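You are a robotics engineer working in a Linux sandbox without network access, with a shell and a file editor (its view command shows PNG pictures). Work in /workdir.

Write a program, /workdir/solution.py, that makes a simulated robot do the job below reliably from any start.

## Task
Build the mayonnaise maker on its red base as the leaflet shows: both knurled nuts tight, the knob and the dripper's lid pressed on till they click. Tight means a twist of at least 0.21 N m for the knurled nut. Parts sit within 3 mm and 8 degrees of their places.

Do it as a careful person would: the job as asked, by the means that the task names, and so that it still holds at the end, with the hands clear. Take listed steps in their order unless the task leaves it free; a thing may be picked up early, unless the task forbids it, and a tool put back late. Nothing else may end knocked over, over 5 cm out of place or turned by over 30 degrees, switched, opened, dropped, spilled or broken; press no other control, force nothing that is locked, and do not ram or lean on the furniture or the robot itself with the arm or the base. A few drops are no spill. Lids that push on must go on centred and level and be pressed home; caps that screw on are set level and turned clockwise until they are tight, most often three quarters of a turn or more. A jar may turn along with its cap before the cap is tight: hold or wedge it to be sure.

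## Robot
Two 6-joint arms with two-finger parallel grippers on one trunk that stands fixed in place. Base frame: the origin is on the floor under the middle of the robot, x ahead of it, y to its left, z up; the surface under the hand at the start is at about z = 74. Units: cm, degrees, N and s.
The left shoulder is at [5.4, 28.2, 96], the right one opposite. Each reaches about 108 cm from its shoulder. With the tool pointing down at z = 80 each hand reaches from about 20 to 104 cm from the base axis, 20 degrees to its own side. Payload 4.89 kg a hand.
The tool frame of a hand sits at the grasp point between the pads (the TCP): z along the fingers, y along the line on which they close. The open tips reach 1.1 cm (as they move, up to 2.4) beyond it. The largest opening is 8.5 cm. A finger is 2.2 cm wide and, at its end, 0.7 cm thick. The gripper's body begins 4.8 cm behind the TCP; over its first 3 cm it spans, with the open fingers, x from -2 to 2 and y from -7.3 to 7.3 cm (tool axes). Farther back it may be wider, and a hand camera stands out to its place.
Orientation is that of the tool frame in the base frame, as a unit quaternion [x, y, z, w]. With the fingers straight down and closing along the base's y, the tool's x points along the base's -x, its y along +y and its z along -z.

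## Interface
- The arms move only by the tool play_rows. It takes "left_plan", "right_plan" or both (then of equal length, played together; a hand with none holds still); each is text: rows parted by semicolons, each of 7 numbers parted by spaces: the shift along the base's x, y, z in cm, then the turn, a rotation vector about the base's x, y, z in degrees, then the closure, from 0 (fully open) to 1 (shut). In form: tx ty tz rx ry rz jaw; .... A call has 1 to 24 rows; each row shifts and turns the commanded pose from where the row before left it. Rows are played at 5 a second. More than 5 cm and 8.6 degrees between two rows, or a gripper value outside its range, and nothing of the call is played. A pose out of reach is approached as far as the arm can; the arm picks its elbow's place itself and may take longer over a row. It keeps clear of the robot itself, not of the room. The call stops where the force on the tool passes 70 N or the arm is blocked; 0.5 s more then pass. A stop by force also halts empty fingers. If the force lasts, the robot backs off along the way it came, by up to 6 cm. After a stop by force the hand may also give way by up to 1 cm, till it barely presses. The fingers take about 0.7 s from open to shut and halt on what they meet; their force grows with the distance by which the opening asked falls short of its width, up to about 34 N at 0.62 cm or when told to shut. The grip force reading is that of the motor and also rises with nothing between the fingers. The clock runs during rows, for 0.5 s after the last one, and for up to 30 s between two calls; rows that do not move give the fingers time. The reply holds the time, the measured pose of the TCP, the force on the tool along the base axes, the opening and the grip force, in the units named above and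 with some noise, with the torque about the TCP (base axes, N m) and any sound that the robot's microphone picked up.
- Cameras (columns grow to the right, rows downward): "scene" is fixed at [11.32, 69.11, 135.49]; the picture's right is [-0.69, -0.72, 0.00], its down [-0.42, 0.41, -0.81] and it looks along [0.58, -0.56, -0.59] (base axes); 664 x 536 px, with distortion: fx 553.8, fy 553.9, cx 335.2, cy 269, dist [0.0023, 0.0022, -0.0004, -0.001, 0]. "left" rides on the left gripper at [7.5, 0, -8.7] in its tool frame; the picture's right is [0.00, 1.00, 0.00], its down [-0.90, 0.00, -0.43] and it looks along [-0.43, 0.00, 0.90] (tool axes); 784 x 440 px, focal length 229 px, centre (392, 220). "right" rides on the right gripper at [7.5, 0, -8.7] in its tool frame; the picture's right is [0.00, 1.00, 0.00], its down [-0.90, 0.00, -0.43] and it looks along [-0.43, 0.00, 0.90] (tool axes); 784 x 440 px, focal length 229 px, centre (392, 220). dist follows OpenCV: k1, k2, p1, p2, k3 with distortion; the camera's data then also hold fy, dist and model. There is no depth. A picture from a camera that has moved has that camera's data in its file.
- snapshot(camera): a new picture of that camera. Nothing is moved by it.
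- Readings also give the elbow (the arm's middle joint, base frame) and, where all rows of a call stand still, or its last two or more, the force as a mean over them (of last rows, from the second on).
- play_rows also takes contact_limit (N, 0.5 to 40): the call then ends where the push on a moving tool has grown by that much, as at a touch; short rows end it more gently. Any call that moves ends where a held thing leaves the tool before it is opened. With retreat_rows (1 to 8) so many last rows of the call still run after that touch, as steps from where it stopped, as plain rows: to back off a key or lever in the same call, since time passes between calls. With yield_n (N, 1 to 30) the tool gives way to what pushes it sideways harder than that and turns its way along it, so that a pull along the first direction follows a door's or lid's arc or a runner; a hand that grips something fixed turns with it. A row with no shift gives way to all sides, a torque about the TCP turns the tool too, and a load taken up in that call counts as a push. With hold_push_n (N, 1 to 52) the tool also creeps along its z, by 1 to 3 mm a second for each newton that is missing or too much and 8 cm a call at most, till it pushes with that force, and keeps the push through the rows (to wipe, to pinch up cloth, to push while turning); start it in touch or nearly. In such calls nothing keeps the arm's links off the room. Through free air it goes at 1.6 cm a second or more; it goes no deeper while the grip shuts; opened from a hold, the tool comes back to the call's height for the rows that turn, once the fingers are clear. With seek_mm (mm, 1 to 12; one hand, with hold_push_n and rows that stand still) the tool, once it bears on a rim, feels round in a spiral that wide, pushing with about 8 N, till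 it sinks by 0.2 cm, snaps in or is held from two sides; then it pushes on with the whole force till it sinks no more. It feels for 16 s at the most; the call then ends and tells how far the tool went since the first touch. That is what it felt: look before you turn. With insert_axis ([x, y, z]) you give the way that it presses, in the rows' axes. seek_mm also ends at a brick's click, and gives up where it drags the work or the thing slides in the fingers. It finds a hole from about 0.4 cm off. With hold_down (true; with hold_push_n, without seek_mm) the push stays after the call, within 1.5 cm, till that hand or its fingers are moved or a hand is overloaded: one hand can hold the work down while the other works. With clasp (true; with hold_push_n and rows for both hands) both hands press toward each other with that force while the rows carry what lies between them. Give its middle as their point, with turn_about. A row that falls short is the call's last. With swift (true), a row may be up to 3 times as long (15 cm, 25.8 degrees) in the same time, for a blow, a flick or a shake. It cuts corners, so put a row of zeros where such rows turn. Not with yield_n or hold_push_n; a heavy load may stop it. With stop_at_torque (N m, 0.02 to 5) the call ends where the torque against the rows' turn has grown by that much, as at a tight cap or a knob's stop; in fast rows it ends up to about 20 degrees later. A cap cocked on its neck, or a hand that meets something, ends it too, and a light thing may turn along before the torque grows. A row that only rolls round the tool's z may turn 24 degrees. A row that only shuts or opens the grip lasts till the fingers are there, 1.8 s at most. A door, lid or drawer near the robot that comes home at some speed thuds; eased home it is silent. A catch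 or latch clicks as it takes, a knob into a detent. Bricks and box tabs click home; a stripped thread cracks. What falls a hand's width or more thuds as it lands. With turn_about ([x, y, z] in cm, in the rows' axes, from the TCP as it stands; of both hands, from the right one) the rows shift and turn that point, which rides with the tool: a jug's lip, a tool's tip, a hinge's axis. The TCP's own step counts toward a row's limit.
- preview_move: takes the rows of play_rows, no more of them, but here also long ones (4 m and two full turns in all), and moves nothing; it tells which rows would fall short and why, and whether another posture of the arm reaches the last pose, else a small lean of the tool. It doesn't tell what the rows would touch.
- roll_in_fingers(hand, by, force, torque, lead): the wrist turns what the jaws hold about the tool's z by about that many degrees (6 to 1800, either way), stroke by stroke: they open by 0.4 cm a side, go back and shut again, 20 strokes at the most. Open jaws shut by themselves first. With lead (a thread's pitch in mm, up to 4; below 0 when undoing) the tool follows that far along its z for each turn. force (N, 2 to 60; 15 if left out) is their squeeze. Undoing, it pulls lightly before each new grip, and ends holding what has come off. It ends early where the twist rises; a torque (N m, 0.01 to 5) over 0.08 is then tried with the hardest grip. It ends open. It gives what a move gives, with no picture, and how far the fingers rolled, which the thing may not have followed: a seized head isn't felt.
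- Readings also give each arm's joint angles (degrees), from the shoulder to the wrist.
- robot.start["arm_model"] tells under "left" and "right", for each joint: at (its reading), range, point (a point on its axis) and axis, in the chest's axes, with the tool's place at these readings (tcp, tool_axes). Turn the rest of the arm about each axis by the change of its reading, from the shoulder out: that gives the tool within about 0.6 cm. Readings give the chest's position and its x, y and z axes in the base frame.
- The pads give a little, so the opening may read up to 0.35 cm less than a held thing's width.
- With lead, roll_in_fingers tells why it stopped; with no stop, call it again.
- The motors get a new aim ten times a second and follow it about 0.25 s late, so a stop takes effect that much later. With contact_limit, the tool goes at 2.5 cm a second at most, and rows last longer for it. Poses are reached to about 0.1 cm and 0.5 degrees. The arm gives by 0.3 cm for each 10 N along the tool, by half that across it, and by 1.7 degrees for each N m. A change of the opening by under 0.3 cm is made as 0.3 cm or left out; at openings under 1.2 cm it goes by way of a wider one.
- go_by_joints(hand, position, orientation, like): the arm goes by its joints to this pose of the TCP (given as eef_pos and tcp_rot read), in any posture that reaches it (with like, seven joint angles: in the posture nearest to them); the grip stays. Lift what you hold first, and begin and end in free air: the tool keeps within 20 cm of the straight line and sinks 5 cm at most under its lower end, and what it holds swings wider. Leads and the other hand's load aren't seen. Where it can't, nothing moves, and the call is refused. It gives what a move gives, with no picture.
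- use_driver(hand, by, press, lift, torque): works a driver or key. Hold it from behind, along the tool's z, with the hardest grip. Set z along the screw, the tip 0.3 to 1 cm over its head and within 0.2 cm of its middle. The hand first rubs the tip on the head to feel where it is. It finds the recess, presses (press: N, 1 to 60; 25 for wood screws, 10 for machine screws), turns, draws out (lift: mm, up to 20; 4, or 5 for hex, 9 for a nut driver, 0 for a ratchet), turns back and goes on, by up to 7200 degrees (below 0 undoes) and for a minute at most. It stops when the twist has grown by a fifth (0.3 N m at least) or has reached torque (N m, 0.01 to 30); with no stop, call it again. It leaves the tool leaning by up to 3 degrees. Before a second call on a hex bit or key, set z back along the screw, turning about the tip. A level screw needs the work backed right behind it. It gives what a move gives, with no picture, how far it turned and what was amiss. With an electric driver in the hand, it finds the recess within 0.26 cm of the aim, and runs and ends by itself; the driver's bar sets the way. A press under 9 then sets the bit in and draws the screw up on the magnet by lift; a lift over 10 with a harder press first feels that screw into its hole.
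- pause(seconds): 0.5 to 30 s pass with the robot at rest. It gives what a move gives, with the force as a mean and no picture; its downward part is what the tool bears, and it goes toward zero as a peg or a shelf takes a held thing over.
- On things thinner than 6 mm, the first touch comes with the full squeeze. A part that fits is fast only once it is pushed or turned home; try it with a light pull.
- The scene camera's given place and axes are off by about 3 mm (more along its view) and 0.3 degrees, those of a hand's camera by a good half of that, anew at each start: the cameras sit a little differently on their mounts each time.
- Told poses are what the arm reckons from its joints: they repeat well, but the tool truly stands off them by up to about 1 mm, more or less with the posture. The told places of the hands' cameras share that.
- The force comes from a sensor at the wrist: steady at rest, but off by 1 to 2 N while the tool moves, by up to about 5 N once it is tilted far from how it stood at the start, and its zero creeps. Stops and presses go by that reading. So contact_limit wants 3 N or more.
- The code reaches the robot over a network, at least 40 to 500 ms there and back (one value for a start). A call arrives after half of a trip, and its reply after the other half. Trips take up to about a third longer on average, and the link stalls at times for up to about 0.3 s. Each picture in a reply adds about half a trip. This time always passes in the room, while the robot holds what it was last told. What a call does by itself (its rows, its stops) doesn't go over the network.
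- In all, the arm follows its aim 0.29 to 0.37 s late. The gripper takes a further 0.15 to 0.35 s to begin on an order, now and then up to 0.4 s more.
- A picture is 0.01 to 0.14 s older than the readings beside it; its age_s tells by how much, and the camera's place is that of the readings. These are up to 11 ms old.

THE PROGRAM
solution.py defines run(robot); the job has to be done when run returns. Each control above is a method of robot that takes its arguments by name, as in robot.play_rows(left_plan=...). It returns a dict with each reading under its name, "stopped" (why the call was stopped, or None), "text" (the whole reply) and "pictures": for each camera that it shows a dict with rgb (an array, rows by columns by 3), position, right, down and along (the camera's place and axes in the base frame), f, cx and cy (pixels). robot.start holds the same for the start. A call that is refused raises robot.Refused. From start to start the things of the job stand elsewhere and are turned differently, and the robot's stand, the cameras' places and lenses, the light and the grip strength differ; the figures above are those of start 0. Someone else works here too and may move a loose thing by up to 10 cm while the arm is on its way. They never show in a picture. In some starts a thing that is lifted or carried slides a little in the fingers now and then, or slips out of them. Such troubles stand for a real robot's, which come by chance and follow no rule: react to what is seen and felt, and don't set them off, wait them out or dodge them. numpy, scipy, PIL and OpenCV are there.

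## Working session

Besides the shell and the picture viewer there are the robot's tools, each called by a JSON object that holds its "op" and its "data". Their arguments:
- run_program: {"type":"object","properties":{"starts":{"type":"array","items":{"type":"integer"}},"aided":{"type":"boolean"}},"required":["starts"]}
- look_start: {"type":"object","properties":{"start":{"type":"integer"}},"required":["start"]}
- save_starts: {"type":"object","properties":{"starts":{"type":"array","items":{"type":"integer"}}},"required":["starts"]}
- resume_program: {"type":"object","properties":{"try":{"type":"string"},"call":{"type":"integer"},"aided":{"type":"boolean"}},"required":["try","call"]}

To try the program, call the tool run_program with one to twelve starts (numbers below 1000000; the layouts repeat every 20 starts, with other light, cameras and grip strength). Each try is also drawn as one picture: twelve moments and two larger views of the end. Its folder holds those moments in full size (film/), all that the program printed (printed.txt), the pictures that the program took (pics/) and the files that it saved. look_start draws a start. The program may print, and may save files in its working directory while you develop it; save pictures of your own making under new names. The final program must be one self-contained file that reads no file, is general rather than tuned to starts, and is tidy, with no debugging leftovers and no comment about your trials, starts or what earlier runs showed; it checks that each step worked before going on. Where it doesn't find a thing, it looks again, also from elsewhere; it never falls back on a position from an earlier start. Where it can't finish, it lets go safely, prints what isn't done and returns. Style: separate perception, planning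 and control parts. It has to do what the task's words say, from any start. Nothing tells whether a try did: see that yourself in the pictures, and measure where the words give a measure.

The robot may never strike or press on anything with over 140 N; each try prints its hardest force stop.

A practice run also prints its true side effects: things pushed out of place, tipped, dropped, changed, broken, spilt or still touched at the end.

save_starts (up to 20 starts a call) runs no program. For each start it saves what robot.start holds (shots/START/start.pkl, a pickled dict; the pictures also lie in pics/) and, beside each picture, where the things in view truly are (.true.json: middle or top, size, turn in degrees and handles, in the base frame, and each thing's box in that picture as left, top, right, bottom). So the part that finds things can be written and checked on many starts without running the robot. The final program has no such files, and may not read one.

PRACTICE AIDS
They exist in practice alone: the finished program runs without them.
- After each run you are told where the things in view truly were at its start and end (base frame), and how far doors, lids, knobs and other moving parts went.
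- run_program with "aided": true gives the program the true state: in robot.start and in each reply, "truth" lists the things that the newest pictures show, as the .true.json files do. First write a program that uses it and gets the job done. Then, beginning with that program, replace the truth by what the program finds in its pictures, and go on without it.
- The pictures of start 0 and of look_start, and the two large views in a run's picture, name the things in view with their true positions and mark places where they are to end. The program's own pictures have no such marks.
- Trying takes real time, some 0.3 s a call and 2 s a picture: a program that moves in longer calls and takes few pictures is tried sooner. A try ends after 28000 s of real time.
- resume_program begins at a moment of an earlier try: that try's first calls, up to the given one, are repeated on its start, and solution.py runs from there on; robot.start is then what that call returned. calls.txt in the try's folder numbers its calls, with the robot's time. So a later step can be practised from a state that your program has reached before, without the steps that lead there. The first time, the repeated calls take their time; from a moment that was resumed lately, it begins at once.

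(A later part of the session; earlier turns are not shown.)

```bash
cd /workdir && cat src/3_plan.py
```

```text
# ======================================================================================
# Planning
# ======================================================================================

SHOULDERS = {"left": np.array([6.0, 42.0, 96.0]), "right": np.array([6.0, -42.0, 96.0])}
PARKING = {"left": tool_pose((42, 45, 102)), "right": tool_pose((42, -45, 102))}
LONGEST_STRETCH = 80.3
PITCH_RANGE = (-63.0, 38.0)
LEAST_CLEARANCE = 0.02
CARRY_MARGIN = 1.5


def wrist_of(side, tool):
    """The arm's bearing, the joints of its wrist, and how far it has to stretch for a tool pose."""
    near = tool[:3, 3] - 24.2 * tool[:3, 2] - SHOULDERS[side]
    offset = 13.4 if side == "right" else -13.4
    bearing = np.arctan2(near[1], near[0]) - np.arcsin(offset / max(norm(near[:2]), 14.0))
    across = np.array([-np.sin(bearing), np.cos(bearing), 0.0])
    link = np.cross(across, tool[:3, 2])
    middle = near + 10.0 * link / norm(link)
    far = middle - offset * across
    return np.degrees(bearing), np.array([near, middle, far]) + SHOULDERS[side], norm(far)


def reachable(side, tool):
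    """Whether an arm gets to a pose, clear of the other one where that is parked."""
    bearing, wrist, stretch = wrist_of(side, tool)
    parked = PARKING["left" if side == "right" else "right"][:2, 3]
    return (25.0 < stretch < LONGEST_STRETCH and abs(wrap(heading(tool) - bearing)) < 150.0
            and PITCH_RANGE[0] < pitch_of(tool) < PITCH_RANGE[1]
            and norm(np.vstack([wrist, tool[:3, 3]])[:, :2] - parked, axis=1).min() > 26.0)


def hand_hull(opening):
    """Points on the outside of the gripper and its camera, in the tool frame."""
    points = []
    for rise in np.arange(0.0, 13.1, 0.75):
        inner, outer, thick = hand_section(opening, rise)
        points += [(x, sign * y, tip_depth(opening) - rise) for sign in (-1, 1)
                   for x in np.linspace(-thick, thick, 5)
                   for y in np.linspace(inner, outer, int(outer - inner) + 2)]
    points += [(x, y, z) for x in np.linspace(4, 10, 9) for y in np.linspace(-2.4, 2.4, 7) for z in (-7, -9.5, -12)]
    return np.array(points)


def clearances(side, tool, hull, obstacles):
    """Least distance of the hand and the wrist from each solid, taken as reaching down to the floor."""
    points = np.vstack([transform(tool, [*hull, (0, 0, -16)]), wrist_of(side, tool)[1]])
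    girth = np.r_[np.zeros(len(hull)), 5.0, 6.5, 6.5, 6.5][:, None]
    rooms = []
    for obstacle in obstacles + [Item(ROOM, upright(z=TABLE))]:
        beside, above, _ = gaps(obstacle.kind.solids, transform(inv(obstacle.pose), points))
        rooms.append((np.maximum(beside, above) - girth).min(0))
    return np.concatenate(rooms)


def nip(tool, grip, floors):
    """Shifts a tool so that its pads cover most of a fallen part's band, with the tips above some floors."""
    aside, along, band = tool[:3, 0], tool[:3, 2], np.linspace(*grip.band, 12)
    asides, depths = (grid.ravel() for grid in np.meshgrid(np.arange(-1, 1.05, 0.1), np.arange(-0.6, 1.25, 0.1)))
    tips = band.mean(0) + asides[:, None] * aside + depths[:, None] * along
    on_pad = (np.abs((band - tips[:, None]) @ aside) < 1.05) & ((band - tips[:, None]) @ along < -grip.bite)
    cover = on_pad.mean(1) * norm(band[-1] - band[0])
    for floor in floors:
        corner = np.abs(floor[2, :3] @ tool[:3, :2]) @ (1.1, (grip.width + grip.room) / 2 + 0.7)
        cover *= transform(floor, tips)[:, 2] - corner - 2.0 * max(floor[2, :3] @ along, 0.0) > 0.15
    best = np.argmax(np.minimum(cover, 1.8) + (cover > 0) + 0.15 * (depths - np.abs(asides)))
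    return frame(tips[best] - tip_depth(grip.width) * along, turn_of(tool)), cover[best]


@dataclass
class Plan:
    """Which hand takes a part, and how."""
    side: str
    grip: Grip
    part: np.ndarray            # the pose of the part for which it was made
    take: np.ndarray            # the tool at the part
    put: np.ndarray             # the tool at the goal
    cost: float
    rigid: bool                 # whether the grasp has to turn with the part
    headroom: float             # how much higher the part is carried, so that it can be turned

    @property
    def goal(self):
        return self.put @ inv(self.take) @ self.part

    def tool_at(self, part):
        """The tool at the part, where that has been measured anew."""
        if self.rigid:
            return part @ inv(self.part) @ self.take
        return shifted(self.take, part[:3, 3] - self.part[:3, 3])

    def spun(self, kind, goal, hold):
        """The goal of a held part, turned so that the hand stands as planned if the part allows it."""
        yaw = heading(goal) + heading(self.put) - heading(goal @ inv(hold))
        return turned_toward(goal, yaw, kind.period if kind.keyed else 0)


def camera_at(position, yaw=0.0, pitch=0.0, roll=0.0):
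    tool = tool_pose((0, 0, 0), yaw, pitch, roll)
    return shifted(tool, position - (tool @ CAMERA_ON_TOOL)[:3, 3])


SURVEYS = [{"left": [camera_at((48, 32, 110)), camera_at((66, 32, 110)), camera_at((58, 10, 110))],
            "right": [camera_at((46, -12, 110)), camera_at((62, -12, 110)), camera_at((76, -10, 110), pitch=12)]},
           {"left": [camera_at((32, 22, 110)), camera_at((56, 48, 110)), camera_at((74, 22, 110), pitch=12)],
            "right": [camera_at((32, -12, 110)), camera_at((52, -36, 110)), camera_at((76, -30, 110), pitch=12),
                      camera_at((68, 2, 110))]}]
SPARE_SPOTS = [(x, y, TABLE) for x in (44, 52, 60) for y in range(-36, 45, 8)]


class Planner:
    """Chooses the hand, the grasp and the places to look from."""

    def __init__(self, world):
        self.world = world

    def travel_height(self):
        return self.world.skyline() + 2.0 + tip_depth(0.0)

    def carry_height(self, item):
        """Height of the foot of a part that is carried."""
        return self.world.skyline(without=item) + CARRY_MARGIN

    @staticmethod
    def _grasps(item, grip):
        """Tool poses in the frame of a part, each with a cost."""
        spots = grip.spots or [(*transform(upright(yaw=yaw), (0, -grip.offset, 0))[:2], yaw)
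                               for yaw in range(-180, 180, 15)]
        for pitch in grip.pitches:
            for x, y, yaw in spots:
                tips = tool_pose((x, y, grip.height + 1.1 * np.sin(np.radians(pitch))), yaw, pitch)
                grasp = tips @ frame((0, 0, -tip_depth(grip.width)))
                yield grasp, (pitch / 15) ** 2 + (abs(x) if item.kind is BRIDGE else 0.0)

    def _nips(self, item, grip, resting, pitches, rolls=(0,)):
        """The same for a fallen part, which may be going to rest on the table in some way."""
        ground = self.world.ground(transform(item.pose, grip.band)).min()
        axis = (grip.band[1] - grip.band[0]) / norm(grip.band[1] - grip.band[0])
        (low, high), in_part = grip.between, inv(item.kind.lean)
        limits = [raised(in_part, -low), frame((0, 0, high), (180, 0, 0)) @ in_part]
        limits += [] if resting is None else [resting]
        for yaw, pitch, roll, spare in product((grip.yaw, grip.yaw + 180), pitches, rolls, (0.0, 0.3, 0.6, 0.85, 1.1, 1.4)):
            tool = frame(turn=roll * axis) @ inv(item.pose) @ tool_pose(yaw=heading(item.pose) + yaw, pitch=pitch)
            grasp, cover = nip(tool, grip, limits + [raised(item.pose, -ground - spare)])
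            if cover > 0.3:
                yield grasp, (pitch / 25) ** 2 + (roll / 12) ** 2 + 12 * max(0.0, 1.2 - cover) + 12 * spare

    def _cost(self, side, item, part, grasp, hull, headroom):
        """How awkward it is to hold the part at this pose, and to lift it straight up from there."""
        tool = part @ grasp
        lifted = raised(tool, 3.0 if item.mounted else self.carry_height(item) + headroom - part[2, 3])
        if not (reachable(side, tool) and reachable(side, lifted)):
            return np.inf
        rooms = clearances(side, tool, hull, self.world.obstacles(item))
        if rooms.min() < LEAST_CLEARANCE:
            return np.inf
        bearing, _, stretch = wrist_of(side, lifted)
        return ((wrap(heading(tool) - bearing) / 120) ** 2 + 6 * (np.maximum(1.2 - rooms, 0.0) ** 2).sum()
                + max(0.0, stretch - 74.0) / 8 + max(0.0, -50.0 - pitch_of(tool)) / 5)

    def _choose(self, item, grip, grasps, goals, favourite, headroom=0.0):
        """The least awkward hand, grasp and goal, if there are any that will do."""
        hull, picks, known, best = hand_hull(grip.width + grip.room), [], {}, None
        for grasp, cost in grasps:
            strays = [inv(bad) @ item.pose @ grasp for bad in item.bad_grasps]
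            cost += 4 * sum(norm(turn_of(stray)) < 25 and norm(stray[:3, 3]) < 2.5 for stray in strays)
            picks += [(cost + self._cost(side, item, item.pose, grasp, hull, headroom) + 0.3 * (side != favourite),
                       side, grasp) for side in SHOULDERS]
        for cost, side, grasp in sorted(picks, key=lambda pick: pick[0]):
            for goal in goals if cost < (best.cost if best else np.inf) else ():
                key = (side, (np.round(goal @ grasp, 2) + 0.0).tobytes())
                if key not in known:
                    known[key] = self._cost(side, item, goal, grasp, hull, headroom)
                if cost + known[key] < (best.cost if best else np.inf):
                    best = Plan(side, grip, item.pose, item.pose @ grasp, goal @ grasp, cost + known[key],
                                item.fallen or bool(grip.spots), headroom)
        return best

    def plan(self, item, goal, favourite, grip=None):
        """How to take an upright item to a goal."""
        grip = grip or item.kind.grip
        spins = [0] if item.mounted else np.arange(0, 360, item.kind.period if item.kind.keyed else 15)
        plan = self._choose(item, grip, self._grasps(item, grip), [goal @ upright(yaw=spin) for spin in spins],
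                            favourite)
        if plan is None:
            raise Setback(f"no hand can get at the {item.kind.name}")
        return plan

    def plan_from_lying(self, item, seat, favourite):
        """How to take a part that cannot stand from where it lies flat to its seat, if that can be done."""
        if abs((item.pose @ item.kind.lean)[2, 2]) > 0.15:
            return None
        goals = [seat @ upright(yaw=spin) @ inv(item.kind.lean) for spin in range(0, 360, 15)]
        grip = item.kind.grip
        return self._choose(item, grip, self._nips(item, grip, None, (-60, -55)), goals, favourite,
                            item.kind.whole.height)

    def _spare_places(self, item):
        """Poses on the empty table, near an item."""
        def room(spot):
            return min(gaps(other.kind.solids, transform(inv(other.pose), spot))[0].min()
                       for other in self.world.obstacles(item))

        spots = sorted(SPARE_SPOTS, key=lambda spot: norm(spot[:2] - item.pose[:2, 3]) - 10 * min(room(spot), 11.0))
        return [upright(*spot, yaw) for spot in spots[:3] for yaw in range(0, 360, 45)]

    def _plan_resting(self, item, tilt, grips, places, favourite):
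        """How to set a fallen part down at one of some places, tipped to a given tilt."""
        posture, plans = item.kind, []
        resting, turning = posture.resting(tilt), abs(tilt - posture.tilt) > 30
        for grip, spin in product(grips, range(0, 180, 30) if posture.period == 0 else (0,)):
            pitches = (-60, -55, -40, -20, 0, 15, 29, 36) if turning else grip.pitches
            rolls = (0,) if turning or posture.period == 0 else grip.rolls
            nips = self._nips(replace(item, pose=item.pose @ upright(yaw=spin)), grip, resting, pitches, rolls)
            plans.append(self._choose(item, grip, [(upright(yaw=spin) @ grasp, cost) for grasp, cost in nips],
                                      [place @ resting @ upright(yaw=-spin) for place in places], favourite,
                                      posture.whole.height * turning))
        return min(filter(None, plans), key=lambda plan: plan.cost, default=None)

    def _leads_on(self, item, seat, favourite):
        """Whether a part that lies in about this pose can be brought nearer to upright from there."""
        posture, places = item.kind, [item.pose @ upright(yaw=yaw) for yaw in (0, 90, 180, 270)]
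        strays = [replace(item, pose=shifted(item.pose, (stray, 0, 0)) @ upright(yaw=5 * stray)) for stray in (-1, 1)]
        if posture.part.hang and posture.tilt == posture.next_tilt:
            return all(self.plan_from_lying(stray, seat, favourite) for stray in strays)
        return all(self._plan_resting(stray, posture.next_tilt, [posture.grip], places, favourite) for stray in strays)

    def plan_righting(self, item, seat, favourite):
        """How to turn a fallen part toward upright, or else to lay it where a hand gets at it better."""
        posture, later = item.kind, Planner(World(self.world.others(item), self.world.fixtures))
        grips = [posture.grip] + posture.spare_grips
        cramped = [grip.cramped() for grip in grips]
        for tilt, choices in ((posture.next_tilt, [grips[:1]]), (posture.tilt, [grips, cramped])):
            settled = posture.tipped(180 if tilt == 180 else 90)
            places = [place for place in self._spare_places(item)
                      if tilt < 40 or later._leads_on(Item(settled, place), seat, favourite)]
            for choice in choices:
                if plan := self._plan_resting(item, tilt, choice, places, favourite):
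                    return plan
        raise Setback(f"no hand can get at the fallen {posture.name}")

    def way_out(self, item, pose):
        """The shortest level shift that brings a fallen part out from under all that overhangs it."""
        points = transform(pose @ item.kind.lean, corners(item.kind.part.solids))
        roofs = [other for other in self.world.obstacles(item) if other.kind in (RACK, DECK, BRIDGE)]

        def is_free(shift):
            spans = (gaps(roof.kind.solids, transform(inv(roof.pose), points + shift)) for roof in roofs)
            return not any(((beside < 0.3) & (above < -1.0)).any() for beside, above, _ in spans)

        shifts = (length * (levelled(pose) @ upright(yaw=yaw))[:3, 0]
                  for length in np.arange(0.0, 9.0, 0.5) for yaw in (0, 180, 90, 270))
        return next(filter(is_free, shifts), np.zeros(3))

    def close_looks(self, item, favourite):
        """An arm, and poses from which its camera sees an item from several sides and from near by."""
        hull, obstacles = hand_hull(FULL_OPENING), self.world.obstacles(None)
        aim = np.r_[transform(item.pose, look_of(item.kind).marks).mean(0)[:2], item.pose[2, 3]]

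        def nearest(side, x, y):
            poses = (camera_at(aim + (x - pitch / 3, y, height), pitch=pitch)
                     for pitch in (0, 25) for height in (18, 22, 26, 30))
            return islice((pose for pose in poses
                           if reachable(side, pose) and clearances(side, pose, hull, obstacles).min() > 2), 1)

        choices = [(side, [pose for offset in ((-10, 0), (-1, 9), (-1, -9)) for pose in nearest(side, *offset)])
                   for side in SHOULDERS]
        return max(choices, key=lambda choice: (len(choice[1]), choice[0] == favourite))

    def overlook(self, side, tool, point, height=None, aside=0.0):
        """A tool pose, turned like the given one, with a point in clear view of the camera."""
        tool = at_height(tool, height or self.travel_height())
        eye, along = (tool @ CAMERA_ON_TOOL)[:3, 3], tool[:3, 2]
        shift = point - eye - along * (point[2] - eye[2]) / along[2]
        shift += (2.0 * tool[:3, 0] + aside * tool[:3, 1]) * [1, 1, 0]
        for share in (1.0, 0.75, 0.5, 0.25):
            if reachable(side, shifted(tool, share * shift)):
                return shifted(tool, share * shift)
        return tool

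    def calibration_poses(self, side):
        """Views of the base with the wrist turned and tilted in several ways."""
        base = self.world.mounted(BASE).pose[:3, 3]
        outward = 1 if side == "left" else -1
        poses = [camera_at(base + offset, *turn) for offset, turn in (
            ((-3, 0, 32), (0, 0, 0)), ((0, 3, 32), (-80, 0, 0)), ((0, -3, 32), (80, 0, 0)),
            ((-10, 0, 31), (0, 25, 0)), ((-3, 10 * outward, 32), (0, 0, -20 * outward)),
            ((-3, -10 * outward, 32), (0, 0, 20 * outward)), ((-6, 0, 44), (0, 10, 0)))]
        return [pose for pose in poses if reachable(side, pose)]
```

```bash
cd /workdir && cat src/4_control.py
```

```text
# ======================================================================================
# Control
# ======================================================================================

class Link:
    """The line to the robot: keeps the newest readings and counts the snaps that are heard."""

    def __init__(self, robot):
        self.robot = robot
        self.readings = dict(robot.start)
        self.snaps = 0

    def call(self, name, **arguments):
        try:
            reply = getattr(self.robot, name)(**arguments)
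        except self.robot.Refused as refusal:
            raise Setback(f"{name} was refused: {refusal}") from refusal
        self.readings.update(reply)
        self.snaps += sum(line.startswith("heard") and ("snap" in line or "click" in line)
                          for line in reply["text"].splitlines())
        return reply


class Arm:
    def __init__(self, link, side):
        self.link = link
        self.side = side
        self.camera = Camera()
        self.closure = 0.0

    def _reading(self, name):
        return np.array(self.link.readings[f"{self.side}_{name}"], float)

    @property
    def pose(self):
        turn = Rotation.from_quat(self._reading("tcp_rot")).as_rotvec(degrees=True)
        return frame(self._reading("eef_pos"), turn)

    @property
    def opening(self):
        return float(self._reading("width"))

    def _play(self, steps, **options):
        """Plays rows of shifts and turns; gives the reason if they were stopped."""
        for first in range(0, len(steps), 24):
            rows = ";".join(" ".join(f"{value:.4f}" for value in (*step, self.closure))
                            for step in steps[first:first + 24])
            stopped = self.link.call("play_rows", **{f"{self.side}_plan": rows}, **options)["stopped"]
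            if stopped:
                return stopped
        return None

    def _path(self, goal, pace):
        """Rows along a straight line that turn the wrist the way which keeps it within its range."""
        start, joints = self.pose, self._reading("joint angles")
        bearing = wrist_of(self.side, goal)[0]
        wound = (joints[0] - joints[6]) * (1 if self.side == "right" else -1)
        yaw_from = wound + wrap(heading(start) - wound)
        yaw_to = bearing + wrap(heading(goal) - bearing)
        lean = turn_of(upright(yaw=-yaw_to) @ goal @ inv(upright(yaw=-yaw_from) @ start))
        shift = goal[:3, 3] - start[:3, 3]
        count = int(max(norm(shift) / pace, (abs(yaw_to - yaw_from) + norm(lean)) / 7.5)) + 1
        turns = [upright(yaw=yaw_from + share * (yaw_to - yaw_from)) @ frame(turn=share * lean)
                 @ upright(yaw=-yaw_from) for share in np.linspace(0, 1, count + 1)]
        return [np.r_[shift / count, turn_of(after @ before.T)]
                for before, after in zip(turns, turns[1:])]

    def move(self, goal, exact=False):
        """Goes through free air to a pose, and makes sure that it got there."""
        within = (0.09, 0.6) if exact else (0.4, 1.5)
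        for attempt in range(4):
            error = inv(self.pose) @ goal
            if norm(error[:3, 3]) < within[0] and norm(turn_of(error)) < within[1]:
                return
            if attempt < 3:
                stopped = self._play(self._path(goal, 3.5) + [np.zeros(6)] * (1 + exact))
                if stopped:
                    raise Setback(stopped)
        if norm(error[:3, 3]) > 0.5:
            raise OutOfReach(f"the {self.side} hand did not get to where it was sent")

    def feel(self, goal, force=5.0, pace=0.3, **options):
        """Goes gently toward a pose; tells whether it touched something on the way."""
        stopped = self._play(self._path(goal, pace), contact_limit=force, **options)
        if stopped and "force" not in stopped:
            raise Setback(stopped)
        if stopped:
            self.link.call("pause", seconds=0.6)        # the hand gives way after a touch
        return bool(stopped)

    def travel(self, goal, height, exact=False):
        """Goes up to a safe height, across, and down to a pose."""
        if self.pose[2, 3] < height - 0.3:
            self.move(at_height(self.pose, height))
        if goal[2, 3] < height - 0.3:
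            self.move(at_height(goal, height))
        self.move(goal, exact)

    def open(self, opening):
        closure = float(np.clip(1 - opening / FULL_OPENING, 0, 1))
        if closure != self.closure:
            self.closure = closure
            self._play([np.zeros(6)] * 2)

    def shut(self):
        self.open(0.0)

    def press(self, force):
        self._play([np.zeros(6)] * 10, hold_push_n=force)

    def screw(self, angle, squeeze, torque, lead):
        """Turns a nut down by an angle at the most; tells whether it took the torque."""
        reply = self.link.call("roll_in_fingers", hand=self.side, by=angle, force=squeeze,
                               torque=torque, lead=lead)
        self.closure = 1 - self.opening / FULL_OPENING
        return "rose to the torque" in (reply["stopped"] or "")

    def look(self):
        picture = self.link.call("snapshot", camera=self.side)["pictures"][self.side]
        return View(self.camera, picture, self.pose[:3, 3], self.opening)
```

```bash
cd /workdir && cat src/5_job.py
```

```text
# ======================================================================================
# The job
# ======================================================================================

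ATTEMPTS = 8
NUDGES = [(0.0, 0.0)] + [tuple(radius * np.array([np.cos(angle), np.sin(angle)]))
                         for radius, first in ((0.1, 0.0), (0.2, 0.8)) for angle in first + np.arange(4) * np.pi / 2]
SEATED = 0.25
WIDE = (DECK, BRIDGE)           # in the fingers, they hide the base from the camera
HOST_SPREADS = {BASE: KNOWN, DECK: KNOWN, CRANK: LEANING_ARM}
THREAD_LEAD = 1.25
# Angle, squeeze and torque of each spell of screwing; a weak grip slips before the first torque is reached.
SCREWING = [(1800, 15, 0.3)] * 3 + [(900, 60, 0.3), (900, 60, 0.27), (1800, 60, 0.24), (1800, 60, 0.24)]


@dataclass
class Load:
    """A part in the fingers."""
    item: Item
    plan: Plan
    hold: np.ndarray            # its pose in the tool's frame


class Builder:
    def __init__(self, robot):
        self.link = Link(robot)
        self.arms = {side: Arm(self.link, side) for side in SHOULDERS}
        self.arm = self.arms["right"]
        self.world = World()
        self.planner = Planner(self.world)
        self.load = None
        self.placed = {}
        self.over_seat = None

    # ---- getting about and looking --------------------------------------------------

    def go(self, goal, exact=False):
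        self.arm.travel(goal, self.planner.travel_height(), exact)

    def look_from(self, pose):
        """A view from a pose, or from as near to it as the arm gets."""
        with suppress(OutOfReach):
            self.go(pose)
        return self.arm.look()

    def use(self, side):
        """Hands the work to one arm and gets the other out of its way."""
        if side != self.arm.side:
            self.go(PARKING[self.arm.side])
            self.arm = self.arms[side]

    def survey(self, thorough=False):
        """Looks over the whole table and takes stock of the parts."""
        views = []
        for side in sorted(self.arms, key=lambda side: (side == self.arm.side) != bool(self.world.items)):
            self.use(side)
            self.arm.open(FULL_OPENING)
            for survey in SURVEYS if thorough else SURVEYS[:1]:
                views += [self.look_from(pose) for pose in survey[side]]
            if not self.arm.camera.calibrated:
                find_base(self.world, views)
                self.calibrate()
        take_stock(self.world, views)
        for item in [item for item in self.world.items if item.doubtful]:
            self.examine(item)
        for kind in SEARCH_ORDER:
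            self.track_down(kind, views)

    def track_down(self, kind, views):
        """Searches some views for the missing parts of a kind, and looks closely at each lead."""
        false_leads = []
        while self.world.lacks(kind) and len(false_leads) < 4:
            item = find_part(self.world, views, kind, false_leads)
            if item is None:
                return
            self.world.items.append(item)
            if not self.examine(item):
                false_leads.append(item)

    def examine(self, item):
        """Finds out how a part lies that may have fallen; one that is not there is forgotten."""
        item.doubtful = False
        if item.kind.hang:
            return True
        side, poses = self.planner.close_looks(item, self.arm.side)
        self.use(side)
        self.arm.open(FULL_OPENING)
        views = [self.look_from(pose) for pose in poses]
        if views and identify(item, views, self.world):
            return True
        self.world.items.remove(item)
        return False

    def calibrate(self):
        base = self.world.mounted(BASE)
        views = [self.look_from(pose) for pose in self.planner.calibration_poses(self.arm.side)]
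        find_base(self.world, views)
        found = calibrate(self.arm.camera, at_height(base.pose, TABLE), views)
        if found.support < 0.6:
            self.arm.camera.mount = CAMERA_ON_TOOL
            raise Setback(f"the {self.arm.side} camera could not be calibrated")
        self.arm.camera.calibrated = True
        base.pose = found.pose

    def locate(self, item, views, spread):
        """Measures an item anew; it is a setback if it is not where it was expected."""
        found = measure(item, views, spread, self.world.obstacles(item))
        if found.support < FAINT or found.mean_support < SURE:
            raise Setback(f"the {item.kind.name} is not where it was")
        item.pose = found.pose

    def locate_built(self, host, views, spread):
        """The same for a mounted part; if it is the base, all that is built goes with it."""
        held = self.load and self.load.item
        found = measure(host, views, spread, [other for other in self.world.others(host) if other is not held])
        if found.support < SURE or found.count < 40:
            raise Setback(f"the {host.kind.name} is not where it was")
        if host.kind is BASE:
            self.world.move_built(found.pose)
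        host.pose = turned_toward(found.pose, heading(host.pose), host.kind.period)

    def look_down_on(self, item, tool, aside=0.0):
        return self.look_from(self.planner.overlook(self.arm.side, tool, item.pose[:3, 3], aside=aside))

    # ---- taking a part --------------------------------------------------------------

    def approach(self, item, goal):
        """Looks at an upright item with the arm that is to take it; gives the plan and the view."""
        plan, side = self.planner.plan(item, goal, self.arm.side), None
        for _ in self.arms:
            if plan.side != side:
                side = plan.side
                self.use(side)
                view = self.look_down_on(item, plan.take)
                self.locate(item, [view], ROUGH)
                plan = self.planner.plan(item, goal, side)
        self.use(plan.side)
        return plan, [view]

    def close_in(self, item, plan, views):
        """Puts the open fingers around an item, measuring it ever more closely on the way."""
        self.arm.open(plan.grip.width + plan.grip.room)
        self.go(raised(plan.take, item.kind.height - plan.grip.height + 1.5))
        views.append(self.arm.look())
        self.locate(item, views, STRAYED if item.fallen else CLOSE)
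        take = plan.tool_at(item.pose)
        self.arm.move(at_height(take, self.arm.pose[2, 3]), exact=True)
        if self.arm.feel(take, 6.0, 0.8) and self.arm.pose[2, 3] > take[2, 3] + 0.2:
            item.bad_grasps.append(take)
            item.doubtful = True
            raise Setback(f"the hand met something on its way to the {item.kind.name}")
        views.append(self.arm.look())
        self.locate(item, views, STRAYED if item.fallen else CLOSE)
        self.arm.move(plan.tool_at(item.pose), exact=True)

    def grasp(self, plan):
        self.arm.shut()
        if not self.holds(plan.grip):
            raise Setback(f"the fingers closed to {self.arm.opening:.2f} cm, not to {plan.grip.width} cm")

    def holds(self, grip):
        return -grip.give < self.arm.opening - grip.width < 0.3

    def pick(self, item, plan, views):
        self.use(plan.side)
        self.close_in(item, plan, views)
        item.doubtful = True
        self.grasp(plan)
        view = self.arm.look()
        gripped = fit(item.kind, [item.pose], [view], GRIPPED)
        if gripped.support > SURE and not item.fallen:
            item.pose = gripped.pose
        self.load = Load(item, plan, inv(view.tool) @ item.pose)
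        if self.arm.feel(self.tool_for(raised(item.pose, max(2.5, item.kind.hang + 0.5))), 15.0, 0.6):
            raise Setback(f"the {item.kind.name} does not come free")
        if item.fallen and (shift := self.planner.way_out(item, self.held_pose)).any():
            self.arm.feel(shifted(self.arm.pose, shift), 4.0, 0.5)
        self.lift()
        self.check_hold()
        self.lift()

    def set_aside(self, item, plan):
        """Takes a fallen part, turns it, and sets it down on the empty table."""
        self.pick(item, plan, [])
        self.arm.move(self.tool_for(at_height(plan.goal, self.held_pose[2, 3])))
        self.check_hold()
        self.set_down(plan.goal)
        item.straighten(20.0)
        item.pose = at_height(levelled(item.pose), TABLE)
        if not self.examine(item):
            raise Setback(f"the {item.kind.name} has rolled away")

    def fetch(self, step):
        """Picks up a part for a step; one that has fallen is set right first."""
        seat, loose = self.world.seat(step), self.world.loose(step.kind)
        if not loose:
            raise Setback(f"no {step.kind.name} is to be seen")
        item = min(loose, key=lambda item: (not item.fallen, norm(item.pose[:2, 3] - seat[:2, 3])))
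        for _ in range(5):
            if not item.fallen:
                plan, views = self.approach(item, seat)
                if step.kind in WIDE:
                    base = self.world.mounted(BASE)
                    self.locate_built(base, [self.look_down_on(base, plan.put)], KNOWN)
                return self.pick(item, plan, views)
            if step.kind.hang and (plan := self.planner.plan_from_lying(item, seat, self.arm.side)):
                self.pick(item, plan, [])
                item.kind, lean = step.kind, item.kind.lean
                item.pose, self.load.hold = item.pose @ lean, self.load.hold @ lean
                return None
            self.set_aside(item, self.planner.plan_righting(item, seat, self.arm.side))
        raise Setback(f"the {step.kind.name} cannot be set right")

    # ---- carrying it ----------------------------------------------------------------

    @property
    def held_pose(self):
        return self.arm.pose @ self.load.hold

    def tool_for(self, part):
        return part @ inv(self.load.hold)

    @property
    def rise_to_carry(self):
        item = self.load.item
        return max(self.planner.carry_height(item) + item.fallen * self.load.plan.headroom - self.held_pose[2, 3], 0.0)

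    def lift(self):
        self.arm.move(raised(self.arm.pose, self.rise_to_carry))

    def check_hold(self):
        """Looks at the part in the fingers, which may have slid."""
        view, load = self.arm.look(), self.load
        if not self.holds(load.plan.grip):
            raise Setback(f"the {load.item.kind.name} has slipped out")
        if not load.item.fallen:
            found = measure_held(load.item.kind, view.tool @ load.hold, view)
            if found.support > SURE:
                load.hold = inv(view.tool) @ found.pose
        return view

    def goal(self, step):
        return self.load.plan.spun(step.kind, self.world.seat(step), self.load.hold)

    def locate_host(self, step):
        """Measures the part that the held one goes onto, looking past the held one."""
        views, asides = [], (0, 5, -5)
        for aside in asides:
            above = self.tool_for(at_height(self.goal(step), self.planner.carry_height(self.load.item)))
            self.arm.move(self.planner.overlook(self.arm.side, above, self.goal(step)[:3, 3], above[2, 3], aside))
            views.append(self.check_hold())
            views[-1].load = Item(step.kind, self.held_pose)
            self.lift()
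            try:
                return self.locate_built(self.world.mounted(step.host), views, HOST_SPREADS.get(step.host, CLOSE))
            except Setback:
                if aside == asides[-1]:
                    raise

    # ---- setting it in its place ----------------------------------------------------

    def lower(self, goal, z, force=5.0, **options):
        """Feels down with the part's foot toward a height; gives the height that it got to."""
        if self.held_pose[2, 3] > z:
            self.arm.feel(self.tool_for(at_height(goal, z)), force, **options)
        return self.held_pose[2, 3]

    def set_down(self, goal):
        """Sets the held part down on what lies under it, and lets go."""
        self.arm.move(self.tool_for(at_height(goal, self.held_pose[2, 3])), exact=True)
        if self.lower(goal, goal[2, 3] + 1.2, 8.0, pace=0.8) < goal[2, 3] + 1.4:
            self.lower(goal, goal[2, 3] - 0.6, 4.0, pace=0.15)
        self.release()

    def thread_on(self, step, nudge):
        """One try to put the held part on its guide and down to its seat; tells whether it is there."""
        mouth = self.world.mounted(step.host).pose[2, 3] + step.entry
        goal = shifted(self.goal(step), (*nudge, 0))
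        rest = goal[2, 3] + step.proud
        self.arm.move(self.tool_for(at_height(goal, self.held_pose[2, 3])), exact=True)
        foot = self.lower(goal, max(rest - 0.35, mouth - 1.2))
        if foot < mouth - 0.9 and foot > rest + 1.0:
            self.lower(goal, rest + (1.3 if step.kind in (BEATER, BRIDGE) else 0.6), 12.0, pace=0.5)
        if foot < mouth - 0.9:
            foot = self.lower(goal, rest - 0.35)
        if rest + 0.1 < foot < rest + 0.6:
            self.lower(goal, rest - 0.35, pace=0.1)
        self.check_hold()
        if step.kind is GEAR and self.held_pose[2, 3] < mouth + 0.1:
            self.mesh(goal)
        if self.held_pose[2, 3] < rest + SEATED:
            return True
        foot = self.held_pose[2, 3]
        self.arm.feel(raised(self.arm.pose, mouth + 0.5 - foot if foot > mouth - 1.2 else 0.6), 15.0, 0.5)
        return False

    def mesh(self, goal):
        """Rocks the gear till its teeth drop between those of the beaters."""
        for turn in (4, 8, -4, -8, 12, -12):
            foot = self.held_pose[2, 3]
            if foot < goal[2, 3] + SEATED:
                return
            self.arm.move(self.tool_for(at_height(goal @ upright(yaw=turn), foot + 0.15)), exact=True)
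            self.lower(goal @ upright(yaw=turn), goal[2, 3] - 0.35, pace=0.2)

    def square_up(self):
        """Turns the gear or the crank, and the gears with it, into line with the base."""
        part = self.held_pose
        turn = wrap(heading(self.world.mounted(BASE).pose) - heading(part), self.load.item.kind.period)
        if abs(turn) > 1.5:
            self.arm.move(self.tool_for(raised(part, 0.1) @ upright(yaw=turn)), exact=True)

    def put(self, step):
        item = self.load.item
        if step.kind not in WIDE:
            self.locate_host(step)
        mouth = self.world.mounted(step.host).pose[2, 3] + step.entry
        self.arm.move(self.tool_for(at_height(self.goal(step), self.planner.carry_height(item))))
        self.over_seat = item
        self.check_hold()
        self.lower(self.goal(step), mouth + 0.6, 8.0, pace=0.8)
        if not any(self.thread_on(step, nudge) for nudge in NUDGES):
            raise Setback(f"the {step.kind.name} does not go into its place")
        if step.kind in (GEAR, CRANK):
            self.square_up()
        self.release()
        if not self.in_place(step, item, step.proud):
            raise Setback(f"the {step.kind.name} is not in its place")

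    def release(self):
        item, grip = self.load.item, self.load.plan.grip
        item.pose, self.load = self.held_pose, None
        self.withdraw(grip)

    def withdraw(self, grip):
        self.arm.open(grip.width + 0.35)
        self.arm.open(grip.width + min(grip.room, 1.4))
        self.arm.feel(raised(self.arm.pose, 3.0), 8.0, 1.0)

    def in_place(self, step, item, proud, sure=SURE):
        """Looks whether an item is in its place, and books it as mounted if so."""
        seat = raised(self.world.seat(step), proud)
        spread, tool = LEANING if step.kind in (BRIDGE, CRANK) else CLOSE, self.arm.pose
        views = []
        for aside in (0, 6, -6):
            views.append(self.look_down_on(item, tool, aside))
            found = measure(item, views[-2:], spread, self.world.others(item))
            error = inv(seat) @ found.pose
            if found.support > sure and norm(error[:2, 3]) < 0.38 and abs(error[2, 3]) < 0.35:
                item.pose = turned_toward(at_height(found.pose, seat[2, 3]), heading(seat), step.kind.period)
                item.mounted, item.doubtful, self.placed[step] = True, False, item
                return True
        return False

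    # ---- making it fast -------------------------------------------------------------

    def tighten(self, step, nut):
        plan, views = self.approach(nut, nut.pose)
        self.close_in(nut, plan, views)
        self.grasp(plan)
        lowest = plan.tool_at(self.world.seat(step))[2, 3]
        for spell in SCREWING:
            if self.arm.screw(*spell, THREAD_LEAD):
                break
            if self.arm.pose[2, 3] < lowest:
                self.arm.move(at_height(self.arm.pose, lowest), exact=True)
        else:
            raise Setback("the nut does not get tight")
        self.withdraw(plan.grip)
        nut.pose = self.world.seat(step)
        if not self.in_place(step, nut, 0.0):
            raise Setback("the nut has stopped short of the bridge")

    def press_home(self, step, item):
        fingertips = Grip(0.0, item.kind.height, pitches=(0,), room=0.0)
        plan = self.planner.plan(item, item.pose, self.arm.side, fingertips)
        if plan.side != self.arm.side:
            self.use(plan.side)
            self.locate(item, [self.look_down_on(item, plan.take)], ROUGH)
        top = plan.tool_at(item.pose)
        self.arm.shut()
        self.go(raised(top, 1.0), exact=True)
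        if not self.arm.feel(raised(top, -0.7), 4.0, 0.2):
            raise Setback(f"the fingers missed the {item.kind.name}")
        for force in (12, 18, 25, 35, 48):
            if not self.link.snaps:
                self.arm.press(force)
        self.arm.move(raised(top, 2.0))
        if not self.link.snaps:
            raise Setback(f"the {item.kind.name} does not click")
        self.arm.open(6.0)
        if not self.in_place(step, item, 0.0):
            raise Setback(f"the {item.kind.name} is not home")

    # ---- the steps, and what to do when they go wrong ---------------------------------

    def carry_out(self, step):
        if step not in self.placed:
            self.fetch(step)
            self.link.snaps = 0
            self.put(step)
        if step.kind is NUT:
            self.tighten(step, self.placed[step])
        elif step.proud:
            self.press_home(step, self.placed[step])

    def put_back(self):
        """Sets the held part down where it was taken from."""
        home = self.load.item.pose
        self.arm.feel(raised(self.arm.pose, self.rise_to_carry), 15.0, 0.8)
        self.check_hold()
        self.over_seat = None
        self.set_down(home)

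    def clear_hand(self):
        """Leaves the working hand empty and above everything."""
        if self.load and self.holds(self.load.plan.grip):
            self.put_back()
        self.load = None
        if self.arm.pose[2, 3] < self.planner.travel_height() - 0.5:
            self.arm.open(min(self.arm.opening + 1.2, FULL_OPENING))
            self.arm.feel(at_height(self.arm.pose, self.planner.travel_height()), 12.0, 1.0)

    def look_in_seat(self, step):
        """Looks whether a part that was let go over its seat has found its place all the same."""
        item, self.over_seat = self.over_seat, None
        if item and not item.mounted:
            pose, item.pose = item.pose, raised(self.world.seat(step), step.proud)
            if not self.in_place(step, item, step.proud, sure=0.55):
                item.pose = pose

    def persist(self, step):
        """Carries out a step, looking over the table anew after each setback; tells whether it is done."""
        for attempt in range(ATTEMPTS):
            try:
                if attempt or not self.world.items:
                    self.clear_hand()
                    self.look_in_seat(step)
                    self.survey(thorough=attempt > 1)
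                self.carry_out(step)
                return True
            except (Setback, ValueError) as setback:
                print(f"{step.kind.name}: {setback}")
        return False

    def build(self):
        """Follows the leaflet; gives the steps that are not done."""
        for number, step in enumerate(LEAFLET):
            if not self.persist(step):
                return LEAFLET[number:]
        return []

    def leave(self):
        for _ in range(3):
            try:
                self.clear_hand()
                self.go(PARKING[self.arm.side])
                return
            except Setback as setback:
                print(f"while clearing the hands: {setback}")


def run(robot):
    builder = Builder(robot)
    try:
        left_over = builder.build()
    finally:
        builder.leave()
    if left_over:
        print("Not done:", ", ".join(step.kind.name for step in left_over))
    else:
        print("The mayonnaise maker is built.")
```

```bash
cd /workdir && sed -n 288,352p src/2_vision.py; echo ------; cat dev.py; echo ------; cat inj.py; echo -----; cat e7.py
```

```text
        drop = rgb[:, 2:-6] - rgb[:, 6:-2]
        slope = norm(drop, axis=-1) * 0.6 if colour.contrast is None else np.maximum(drop @ colour.contrast, 0)
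        contrast = slope / (rgb[:, 4:-4].mean(-1) + 0.3)
        strength = contrast ** 2 / (contrast ** 2 + 0.06 ** 2) * colour.likeness(rgb[:, :-8])
        self.slope[chosen] = maximum_filter1d(slope, colour.ragged, axis=0)
        self.strength[chosen] = maximum_filter1d(strength, colour.ragged, axis=0)

    def crests(self):
        """The strength of the edges at their steepest, and nothing elsewhere."""
        steepest = self.slope >= maximum_filter1d(self.slope, 5, axis=1)
        steepest[:, [0, -1]] = False
        return self.strength * steepest

    def votes(self, poses, blur):
        """How well the edges agree with each of some poses close to the supposed one."""
        moved = ((self.view.project(transform_all(poses, self.points)) - self.pixels) * self.normals).sum(-1)
        index = np.clip(np.round((moved - self.offsets[0]) / self.STEP).astype(int), 0, len(self.offsets) - 1)
        near = gaussian_filter1d(self.crests(), blur / self.STEP, axis=1, mode="constant") * 5 * blur
        return np.minimum(near, 1)[np.arange(len(self.points)), index].sum(1)

    def match(self):
        """Picks for each point the likeliest edge, to a fraction of a pixel."""
        crests, rows = self.crests(), np.arange(len(self.points))
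        best = np.argmax(crests * np.sqrt(self.slope) * np.exp(-(self.offsets / self.offsets[-1]) ** 2), axis=1)
        best = np.clip(best, 1, len(self.offsets) - 2)
        before, top, after = (self.slope[rows, best + step] for step in (-1, 0, 1))
        fine = np.clip((before - after) / (2 * np.minimum(before - 2 * top + after, -1e-9)), -1, 1)
        self.found = self.pixels + (self.offsets[best] + self.STEP * fine)[:, None] * self.normals
        self.weight = crests[rows, best]
        return self

    def misses(self, pose, mount=None):
        """How far outside the rims the matched edges lie, in pixels."""
        return ((self.found - self.view.project(transform(pose, self.points), mount)) * self.normals).sum(1)


@dataclass
class Fit:
    pose: np.ndarray
    shares: list                # for each view, the share of the visible rims that edges bear out
    count: int                  # the number of visible points in all views

    @property
    def support(self):
        return min(self.shares, default=0.0)

    @property
    def mean_support(self):
        return sum(self.shares) / max(len(self.shares), 1)


EDGE_NOISE = 0.5
FEW_POINTS = 15
SCATTER = np.vstack([np.zeros(6), np.random.default_rng(0).uniform(-2, 2, (1500, 6))])


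def scattered(pose, spread):
    """Many poses around one, within twice the spreads of its own shifts and turns."""
    changes = np.tile(np.eye(4), (len(SCATTER), 1, 1))
    changes[:, :3, 3] = SCATTER[:, :3] * spread[:3]
    changes[:, :3, :3] = Rotation.from_rotvec(SCATTER[:, 3:] * spread[3:], degrees=True).as_matrix()
    return pose @ changes


def vote(kind, guess, views, spread):
------

# ---------------- development harness (not part of the final program) ----------------
import pickle,traceback,sys,time
np.set_printoptions(suppress=True,precision=2,linewidth=200)
NAMES={'mixer base':BASE,'mixing bowl':BOWL,'gear deck':DECK,'geared beater':BEATER,'drive gear':GEAR,'top bridge':BRIDGE,'crank arm':CRANK,'oil dripper':DRIPPER,'tall pillar':PILLAR,'short spacer':SPACER,'crank knob':KNOB,'dripper lid':LID,'knurled nut':NUT}
MID={'deck':(0,-.2),'bridge':(0,.9),'crank':(1.65,0)}
def tpose(t):
    k=NAMES[t['name']];m=MID.get(k.name,(0,0))
    return upright(*t['centre'][:2],t['foot_top_z'][0] if t['tilt']<1 else t['centre'][2]-k.height/2,t['yaw'])@frame((-m[0],-m[1],0))
D=dict(log=[],txt=None,link=None,calls=0,depth=0,step=-1)
def note(*a):
    t=D['link'].readings['t'] if D['link'] else 0
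    print('%7.1f #%d'%(t,D['calls']),' '*D['depth'],*a,file=D['txt'],flush=True)
_print=print
_call=Link.call
def call(self,name,**k):
    D['link']=self
    try: r=_call(self,name,**k)
    except Setback as e: note('REFUSED',name,e);raise
    D['calls']+=1
    h=[l for l in r['text'].splitlines() if l.startswith('heard')]
    if h: note(*h)
    if name=='roll_in_fingers': note('roll',k['by'],k['force'],k['torque'],r['stopped'],[l for l in r['text'].splitlines() if l.startswith(('fingers r','strokes'))],'z',r[k['hand']+'_eef_pos'][2])
    elif r.get('stopped') and 'contact_limit' not in k or r.get('stopped') and 'force' not in r['stopped']: note('STOPPED',name,r['stopped'])
    if name=='snapshot': D['pic']=r['pictures'][k['camera']]
    return r
Link.call=call
_look=Arm.look
def look(self):
    v=_look(self);p=D['pic'];v.index=len(D['log'])
    D['log'].append(dict(tag=next(n for n in [sys._getframe(k).f_code.co_name for k in (1,2,3,4)] if n not in('look_from','<listcomp>','<genexpr>')),side=self.side,pic={k:x for k,x in p.items() if k!='rgb'},pose=self.pose,opening=self.opening,truth=self.link.readings.get('truth',[]),t=self.link.readings['t'],call=D['calls'],step=D['step'],mount=self.camera.mount,table=self.camera.table))
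    return v
Arm.look=look
_fit=fit
def fit(kind,guesses,views,spread,blockers=()):
    f=_fit(kind,guesses,views,spread,blockers)
    name=[n for n,v in globals().items() if v is spread];name=name[0] if name else '?'
    if D.get('quiet'): return f
    if kind is not kind.whole: note('fit',kind.name,kind.tilt,name,[v.index for v in views],np.array(f.shares),f.count,'moved',f.pose[:3,3]-guesses[0][:3,3],turn_of(inv(guesses[0])@f.pose).round(1),versus(Item(kind,f.pose),views[-1]));return f
    T=[(tpose(t),t) for t in D['log'][views[-1].index]['truth'] if NAMES.get(t['name']) is kind];s=''
    if T:
        q,t=min(T,key=lambda q:norm(q[0][:3,3]-f.pose[:3,3]));s='err %s %.1f tilt %s'%(f.pose[:3,3]-q[:3,3],wrap(heading(f.pose)-heading(q),kind.period) if kind.period else 0,t['tilt'])
    c=inv(guesses[0])@f.pose
    note('fit',kind.name,name,[v.index for v in views],'sup %.2f n %d'%(f.support,f.count),'moved',f.pose[:3,3]-guesses[0][:3,3],turn_of(c).round(1),s)
    return f
def versus(it,view):
    P=it.pose@it.kind.lean if it.fallen else it.pose;c=corners(it.kind.whole.solids);c=transform(P,(c.min(0)+c.max(0))/2)
    T=[t for t in D['log'][view.index]['truth'] if NAMES.get(t['name']) is it.kind.whole];s='at %s tilt %.0f'%(c,np.degrees(np.arccos(np.clip(P[2,2],-1,1))))
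    if T: t=min(T,key=lambda t:norm(c-t['centre']));s+=' err %s true tilt %s'%(c-t['centre'],t['tilt'])
    return s
def quiet(f,report):
    def g(*a):
        D['quiet']=True
        try: r=f(*a)
        finally: D['quiet']=False
        report(r,*a);return r
    return g
def _idrep(r,it,views,world):
    D.setdefault('idents',[]).append(dict(views=[v.index for v in views],kind=it.kind.name,pose=it.pose,others=[(i.kind.name,i.pose) for i in world.others(it) if not i.fallen],fix=[(i.kind.name,i.pose) for i in world.fixtures]))
    note('identify',it.kind.name,[v.index for v in views],r,getattr(it.kind,'tilt','UPRIGHT'),versus(it,views[0]))
identify=quiet(identify,_idrep)
find_part=quiet(find_part,lambda r,w,views,k,fl:note('find_part',k.name,r and (getattr(r.kind,'tilt','UPRIGHT'),r.pose[:3,3])))
_stock=take_stock
def take_stock(world,views):
    D['quiet']=True
    try: _stock(world,views)
    finally: D['quiet']=False
    note('stock',*['%s%s'%(i.kind.name,np.r_[i.pose[:3,3],heading(i.pose)].round(1)) for i in world.items if not i.mounted or i.kind is BASE])
_feel=Arm.feel
def feel(self,goal,force=5.0,pace=.3,**o):
    r=_feel(self,goal,force,pace,**o)
    if r: note('touch at',force,'N short',self.pose[:3,3]-goal[:3,3],'F',self._reading('contact_force'))
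    return r
Arm.feel=feel
_move=Arm.move
def move(self,goal,exact=False):
    _move(self,goal,exact);e=inv(self.pose)@goal
    if exact and(norm(e[:3,3])>.1 or norm(turn_of(e))>.6): note('inexact',e[:3,3],turn_of(e))
Arm.move=move
def traced(name):
    f=getattr(Builder,name)
    def g(self,*a,**k):
        if name=='carry_out': D['step']=LEAFLET.index(a[0]);note('=====',D['step'],a[0].kind.name);D.setdefault('states',{}).setdefault(D['calls'],state(self))
        elif name=='thread_on': note(name,np.array(a[1]))
        elif name=='close_in': r=a[1];note(name,a[0].kind.name,r.side,'pitch %.0f yaw %.0f -> pitch %.0f yaw %.0f'%(pitch_of(r.take),heading(r.take),pitch_of(r.put),heading(r.put)),'cost %.1f'%r.cost,'to',r.goal[:3,3])
        else: note(name)
        D['depth']+=1
        try: r=f(self,*a,**k)
        except Setback as e:
            if not hasattr(e,'told'): note('SETBACK',e);e.told=1
            raise
        finally: D['depth']-=1
        if name=='thread_on': note('  ->',r,'foot %.2f'%(self.held_pose[2,3]-self.goal(a[0])[2,3]-a[0].proud))
        return r
    setattr(Builder,name,g)
for n in 'survey calibrate close_in examine set_aside locate_host thread_on mesh square_up in_place tighten press_home put_back clear_hand carry_out'.split(): traced(n)
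def state(b):
    return dict(step=D['step'],side=b.arm.side,items=[(i.kind.name,i.pose.tolist(),i.mounted) for i in b.world.items],fix=[(i.kind.name,i.pose.tolist()) for i in b.world.fixtures],
        cams={s:(a.camera.mount.tolist(),a.camera.table.tolist(),a.closure) for s,a in b.arms.items()},placed={LEAFLET.index(s):b.world.items.index(i) for s,i in b.placed.items()})
def restore(b,S):
    K={k.name:k for k in list(globals().values()) if type(k) is Kind}
    b.world.items[:]=[Item(K[n],np.array(p),m) for n,p,m in S['items']];b.world.fixtures[:]=[Item(K[n],np.array(p)) for n,p in S['fix']]
    for s,(m,t,c) in S['cams'].items(): a=b.arms[s];a.camera=Camera(np.array(m),np.array(t),True);a.closure=c
    b.placed={LEAFLET[int(s)]:b.world.items[i] for s,i in S['placed'].items()};b.arm=b.arms[S['side']]
def run(robot):
    D['txt']=open('notes.txt','w');b=Builder(robot);t0=time.process_time()
    try:
        first=0
        if globals().get('RESUME'): restore(b,RESUME);first=RESUME['step'];D['link']=b.link
        if globals().get('EXPERIMENT'): EXPERIMENT(b);return
        left=[]
        for n in range(first,globals().get('LAST',15)+1):
            if not b.persist(LEAFLET[n]): left=LEAFLET[n:];break
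        b.leave();print('NOT DONE '+left[0].kind.name if left else 'built','t',b.link.readings['t'],'cpu %.0f'%(time.process_time()-t0))
    except Exception: note(traceback.format_exc());print('CRASH',traceback.format_exc()[-400:])
    finally: pickle.dump(dict(log=D['log'],states=D.get('states'),idents=D.get('idents')),open('log.pkl','wb'))
------
import os
START=int(os.getcwd().rsplit('start',1)[1]) if 'start' in os.getcwd() else 0
RNG=np.random.default_rng(START)
def let_fall(self,vertical):
    a=self.arm;base=self.world.mounted(BASE).pose[:3,3];name=self.load.item.kind.name;s=np.zeros(3)
    if vertical: a.move(raised(a.pose,-RNG.uniform(0,.8)*(self.held_pose[2,3]-self.load.item.pose[2,3])))
    else: s=(base-self.held_pose[:3,3])*[1,1,0];a.move(shifted(a.pose,s*RNG.uniform(.1,.6)));s=s/norm(s)*.6
    a.closure=max(0,1-(self.load.plan.grip.width+1.5)/8.5);self.link.call('play_rows',**{a.side+'_plan':';'.join(['%.2f %.2f 0 0 0 0 %.2f'%(*s[:2],a.closure)]*4)})
    a.move(at_height(a.pose,max(a.pose[2,3],self.planner.travel_height())));a.shut()
    note('INJECTED DROP',name,vertical,a.pose[:3,3]);return name+'|'*vertical
def inject(steps):
    _put=Builder.put;todo=set(steps)
    def put(self,step):
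        n=LEAFLET.index(step)
        if n in todo: todo.discard(n);print('(dropped %s)'%let_fall(self,bool(RNG.random()<.35)))
        return _put(self,step)
    Builder.put=put
def drop_test(b):
    b.survey();kinds=[PILLAR,NUT,KNOB,LID,CRANK,SPACER,GEAR,NUT,PILLAR];k0=START%9
    for kind in (kinds[k0:]+kinds[:k0])[:globals().get('COUNT',7)]:
        note('=====',kind.name);seat=upright(*b.world.mounted(BASE).pose[:2,3],90);log=[]
        try:
            it=next(i for i in b.world.loose(kind)[::-1] if not i.fallen);b.pick(it,*b.approach(it,seat));log.append(let_fall(b,bool(RNG.random()<.3)))
        except (Setback,StopIteration) as e: log+=[kind.name,'PICK',str(e)[:40]]
        for attempt in range(3):
            try:
                b.clear_hand();b.survey(thorough=attempt>0)
                if b.world.lacks(kind): raise Setback('not found')
                it=max(b.world.loose(kind),key=lambda i:i.fallen);log.append(getattr(it.kind,'tilt','U'))
                for _ in range(5):
                    if not it.fallen: break
                    b.set_aside(it,b.planner.plan_righting(it,seat,b.arm.side));log.append(getattr(it.kind,'tilt','U'))
                else: log.append('GAVE UP')
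                break
            except Setback as e: log.append('!'+str(e)[-42:])
        print(*log)
def fall_near(self):
    a=self.arm;w=self.world;it=self.load.item;O=[o for o in w.obstacles(it) if o.kind in(TRAY,BASE,BRIDGE,RACK,SHEET) and o.pose[2,3]<TABLE+.5];hull=hand_hull(it.kind.grip.width+1.5)
    for _ in range(3000):
        o=O[RNG.integers(len(O))];s=o.kind.solids[0];k=0 if o.kind is SHEET else RNG.integers(4)
        n=np.array([(-1,0),(1,0),(0,1),(0,-1)][k],float);t=n[::-1];d=3.0+1.5*(o.kind is RACK)
        p=transform(o.pose,np.r_[np.array(s[:2])+n*(np.array(s[2:4])+d)+t*np.array(s[2:4])*RNG.uniform(-.8,.8),0]);out=o.pose[:3,:2]@n
        if min(gaps(q.kind.solids,transform(inv(q.pose),p))[0].min() for q in w.obstacles(it) if q is not o)<2.2+it.kind.height/3: continue
        yaw=np.degrees(np.arctan2(out[1],out[0]))+RNG.choice([90,-90])+RNG.normal(0,10);pitch=RNG.choice([-55,36])
        tool=tool_pose((0,0,0),yaw,pitch);part=tool@self.load.hold;mid=transform(part,(0,0,it.kind.height/2));low=transform(part,corners(it.kind.solids))[:,2].min()
        tool=shifted(tool,np.r_[p[:2]-mid[:2],TABLE+RNG.uniform(1.5,4)-low]);end=shifted(tool,-out*1.6)
        if all(reachable(a.side,q) and clearances(a.side,q,hull,w.obstacles(it)).min()>.5 for q in(tool,end,raised(tool,20))): break
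    else: return let_fall(self,False)
    a.move(raised(a.pose,3));a.travel(tool,max(a.pose[2,3],tool[2,3]+19))
    a.closure=max(0,1-(self.load.plan.grip.width+1.5)/8.5);self.link.call('play_rows',**{a.side+'_plan':';'.join(['%.2f %.2f 0 0 0 0 %.2f'%(*(-out[:2]*.4),a.closure)]*4)})
    a.move(at_height(a.pose,self.planner.travel_height()));a.shut();note('INJECTED DROP',it.kind.name,'near',o.kind.name,p);return it.kind.name+'@'+o.kind.name
def corner_test(b):
    b.survey();kinds=[SPACER,KNOB,PILLAR,LID,NUT,CRANK,SPACER,PILLAR];k0=START%8
    for kind in (kinds[k0:]+kinds[:k0])[:6]:
        note('=====',kind.name);seat=upright(*b.world.mounted(BASE).pose[:2,3],90);log=[]
        try:
            it=next(i for i in b.world.loose(kind)[::-1] if not i.fallen);b.pick(it,*b.approach(it,seat));log.append(fall_near(b))
        except (Setback,StopIteration) as e: log+=[kind.name,'PICK',str(e)[:40]]
        for attempt in range(3):
            try:
                b.clear_hand();b.survey(thorough=attempt>0)
                if b.world.lacks(kind): raise Setback('not found')
                it=max(b.world.loose(kind),key=lambda i:i.fallen);log.append(getattr(it.kind,'tilt','U'))
                for _ in range(5):
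                    if not it.fallen: break
                    p=b.planner.plan_righting(it,seat,b.arm.side);log.append('(w%.1f r%.1f)'%(p.grip.width,p.grip.room));b.set_aside(it,p);log.append(getattr(it.kind,'tilt','U'))
                else: log.append('GAVE UP')
                break
            except Setback as e: log.append('!'+str(e)[-42:])
        print(*log)
-----
if START%3: EXPERIMENT=corner_test
else: inject([int(RNG.choice([4,5])),12,int(RNG.choice([7,8])),int(RNG.choice([13,14,15]))])
```

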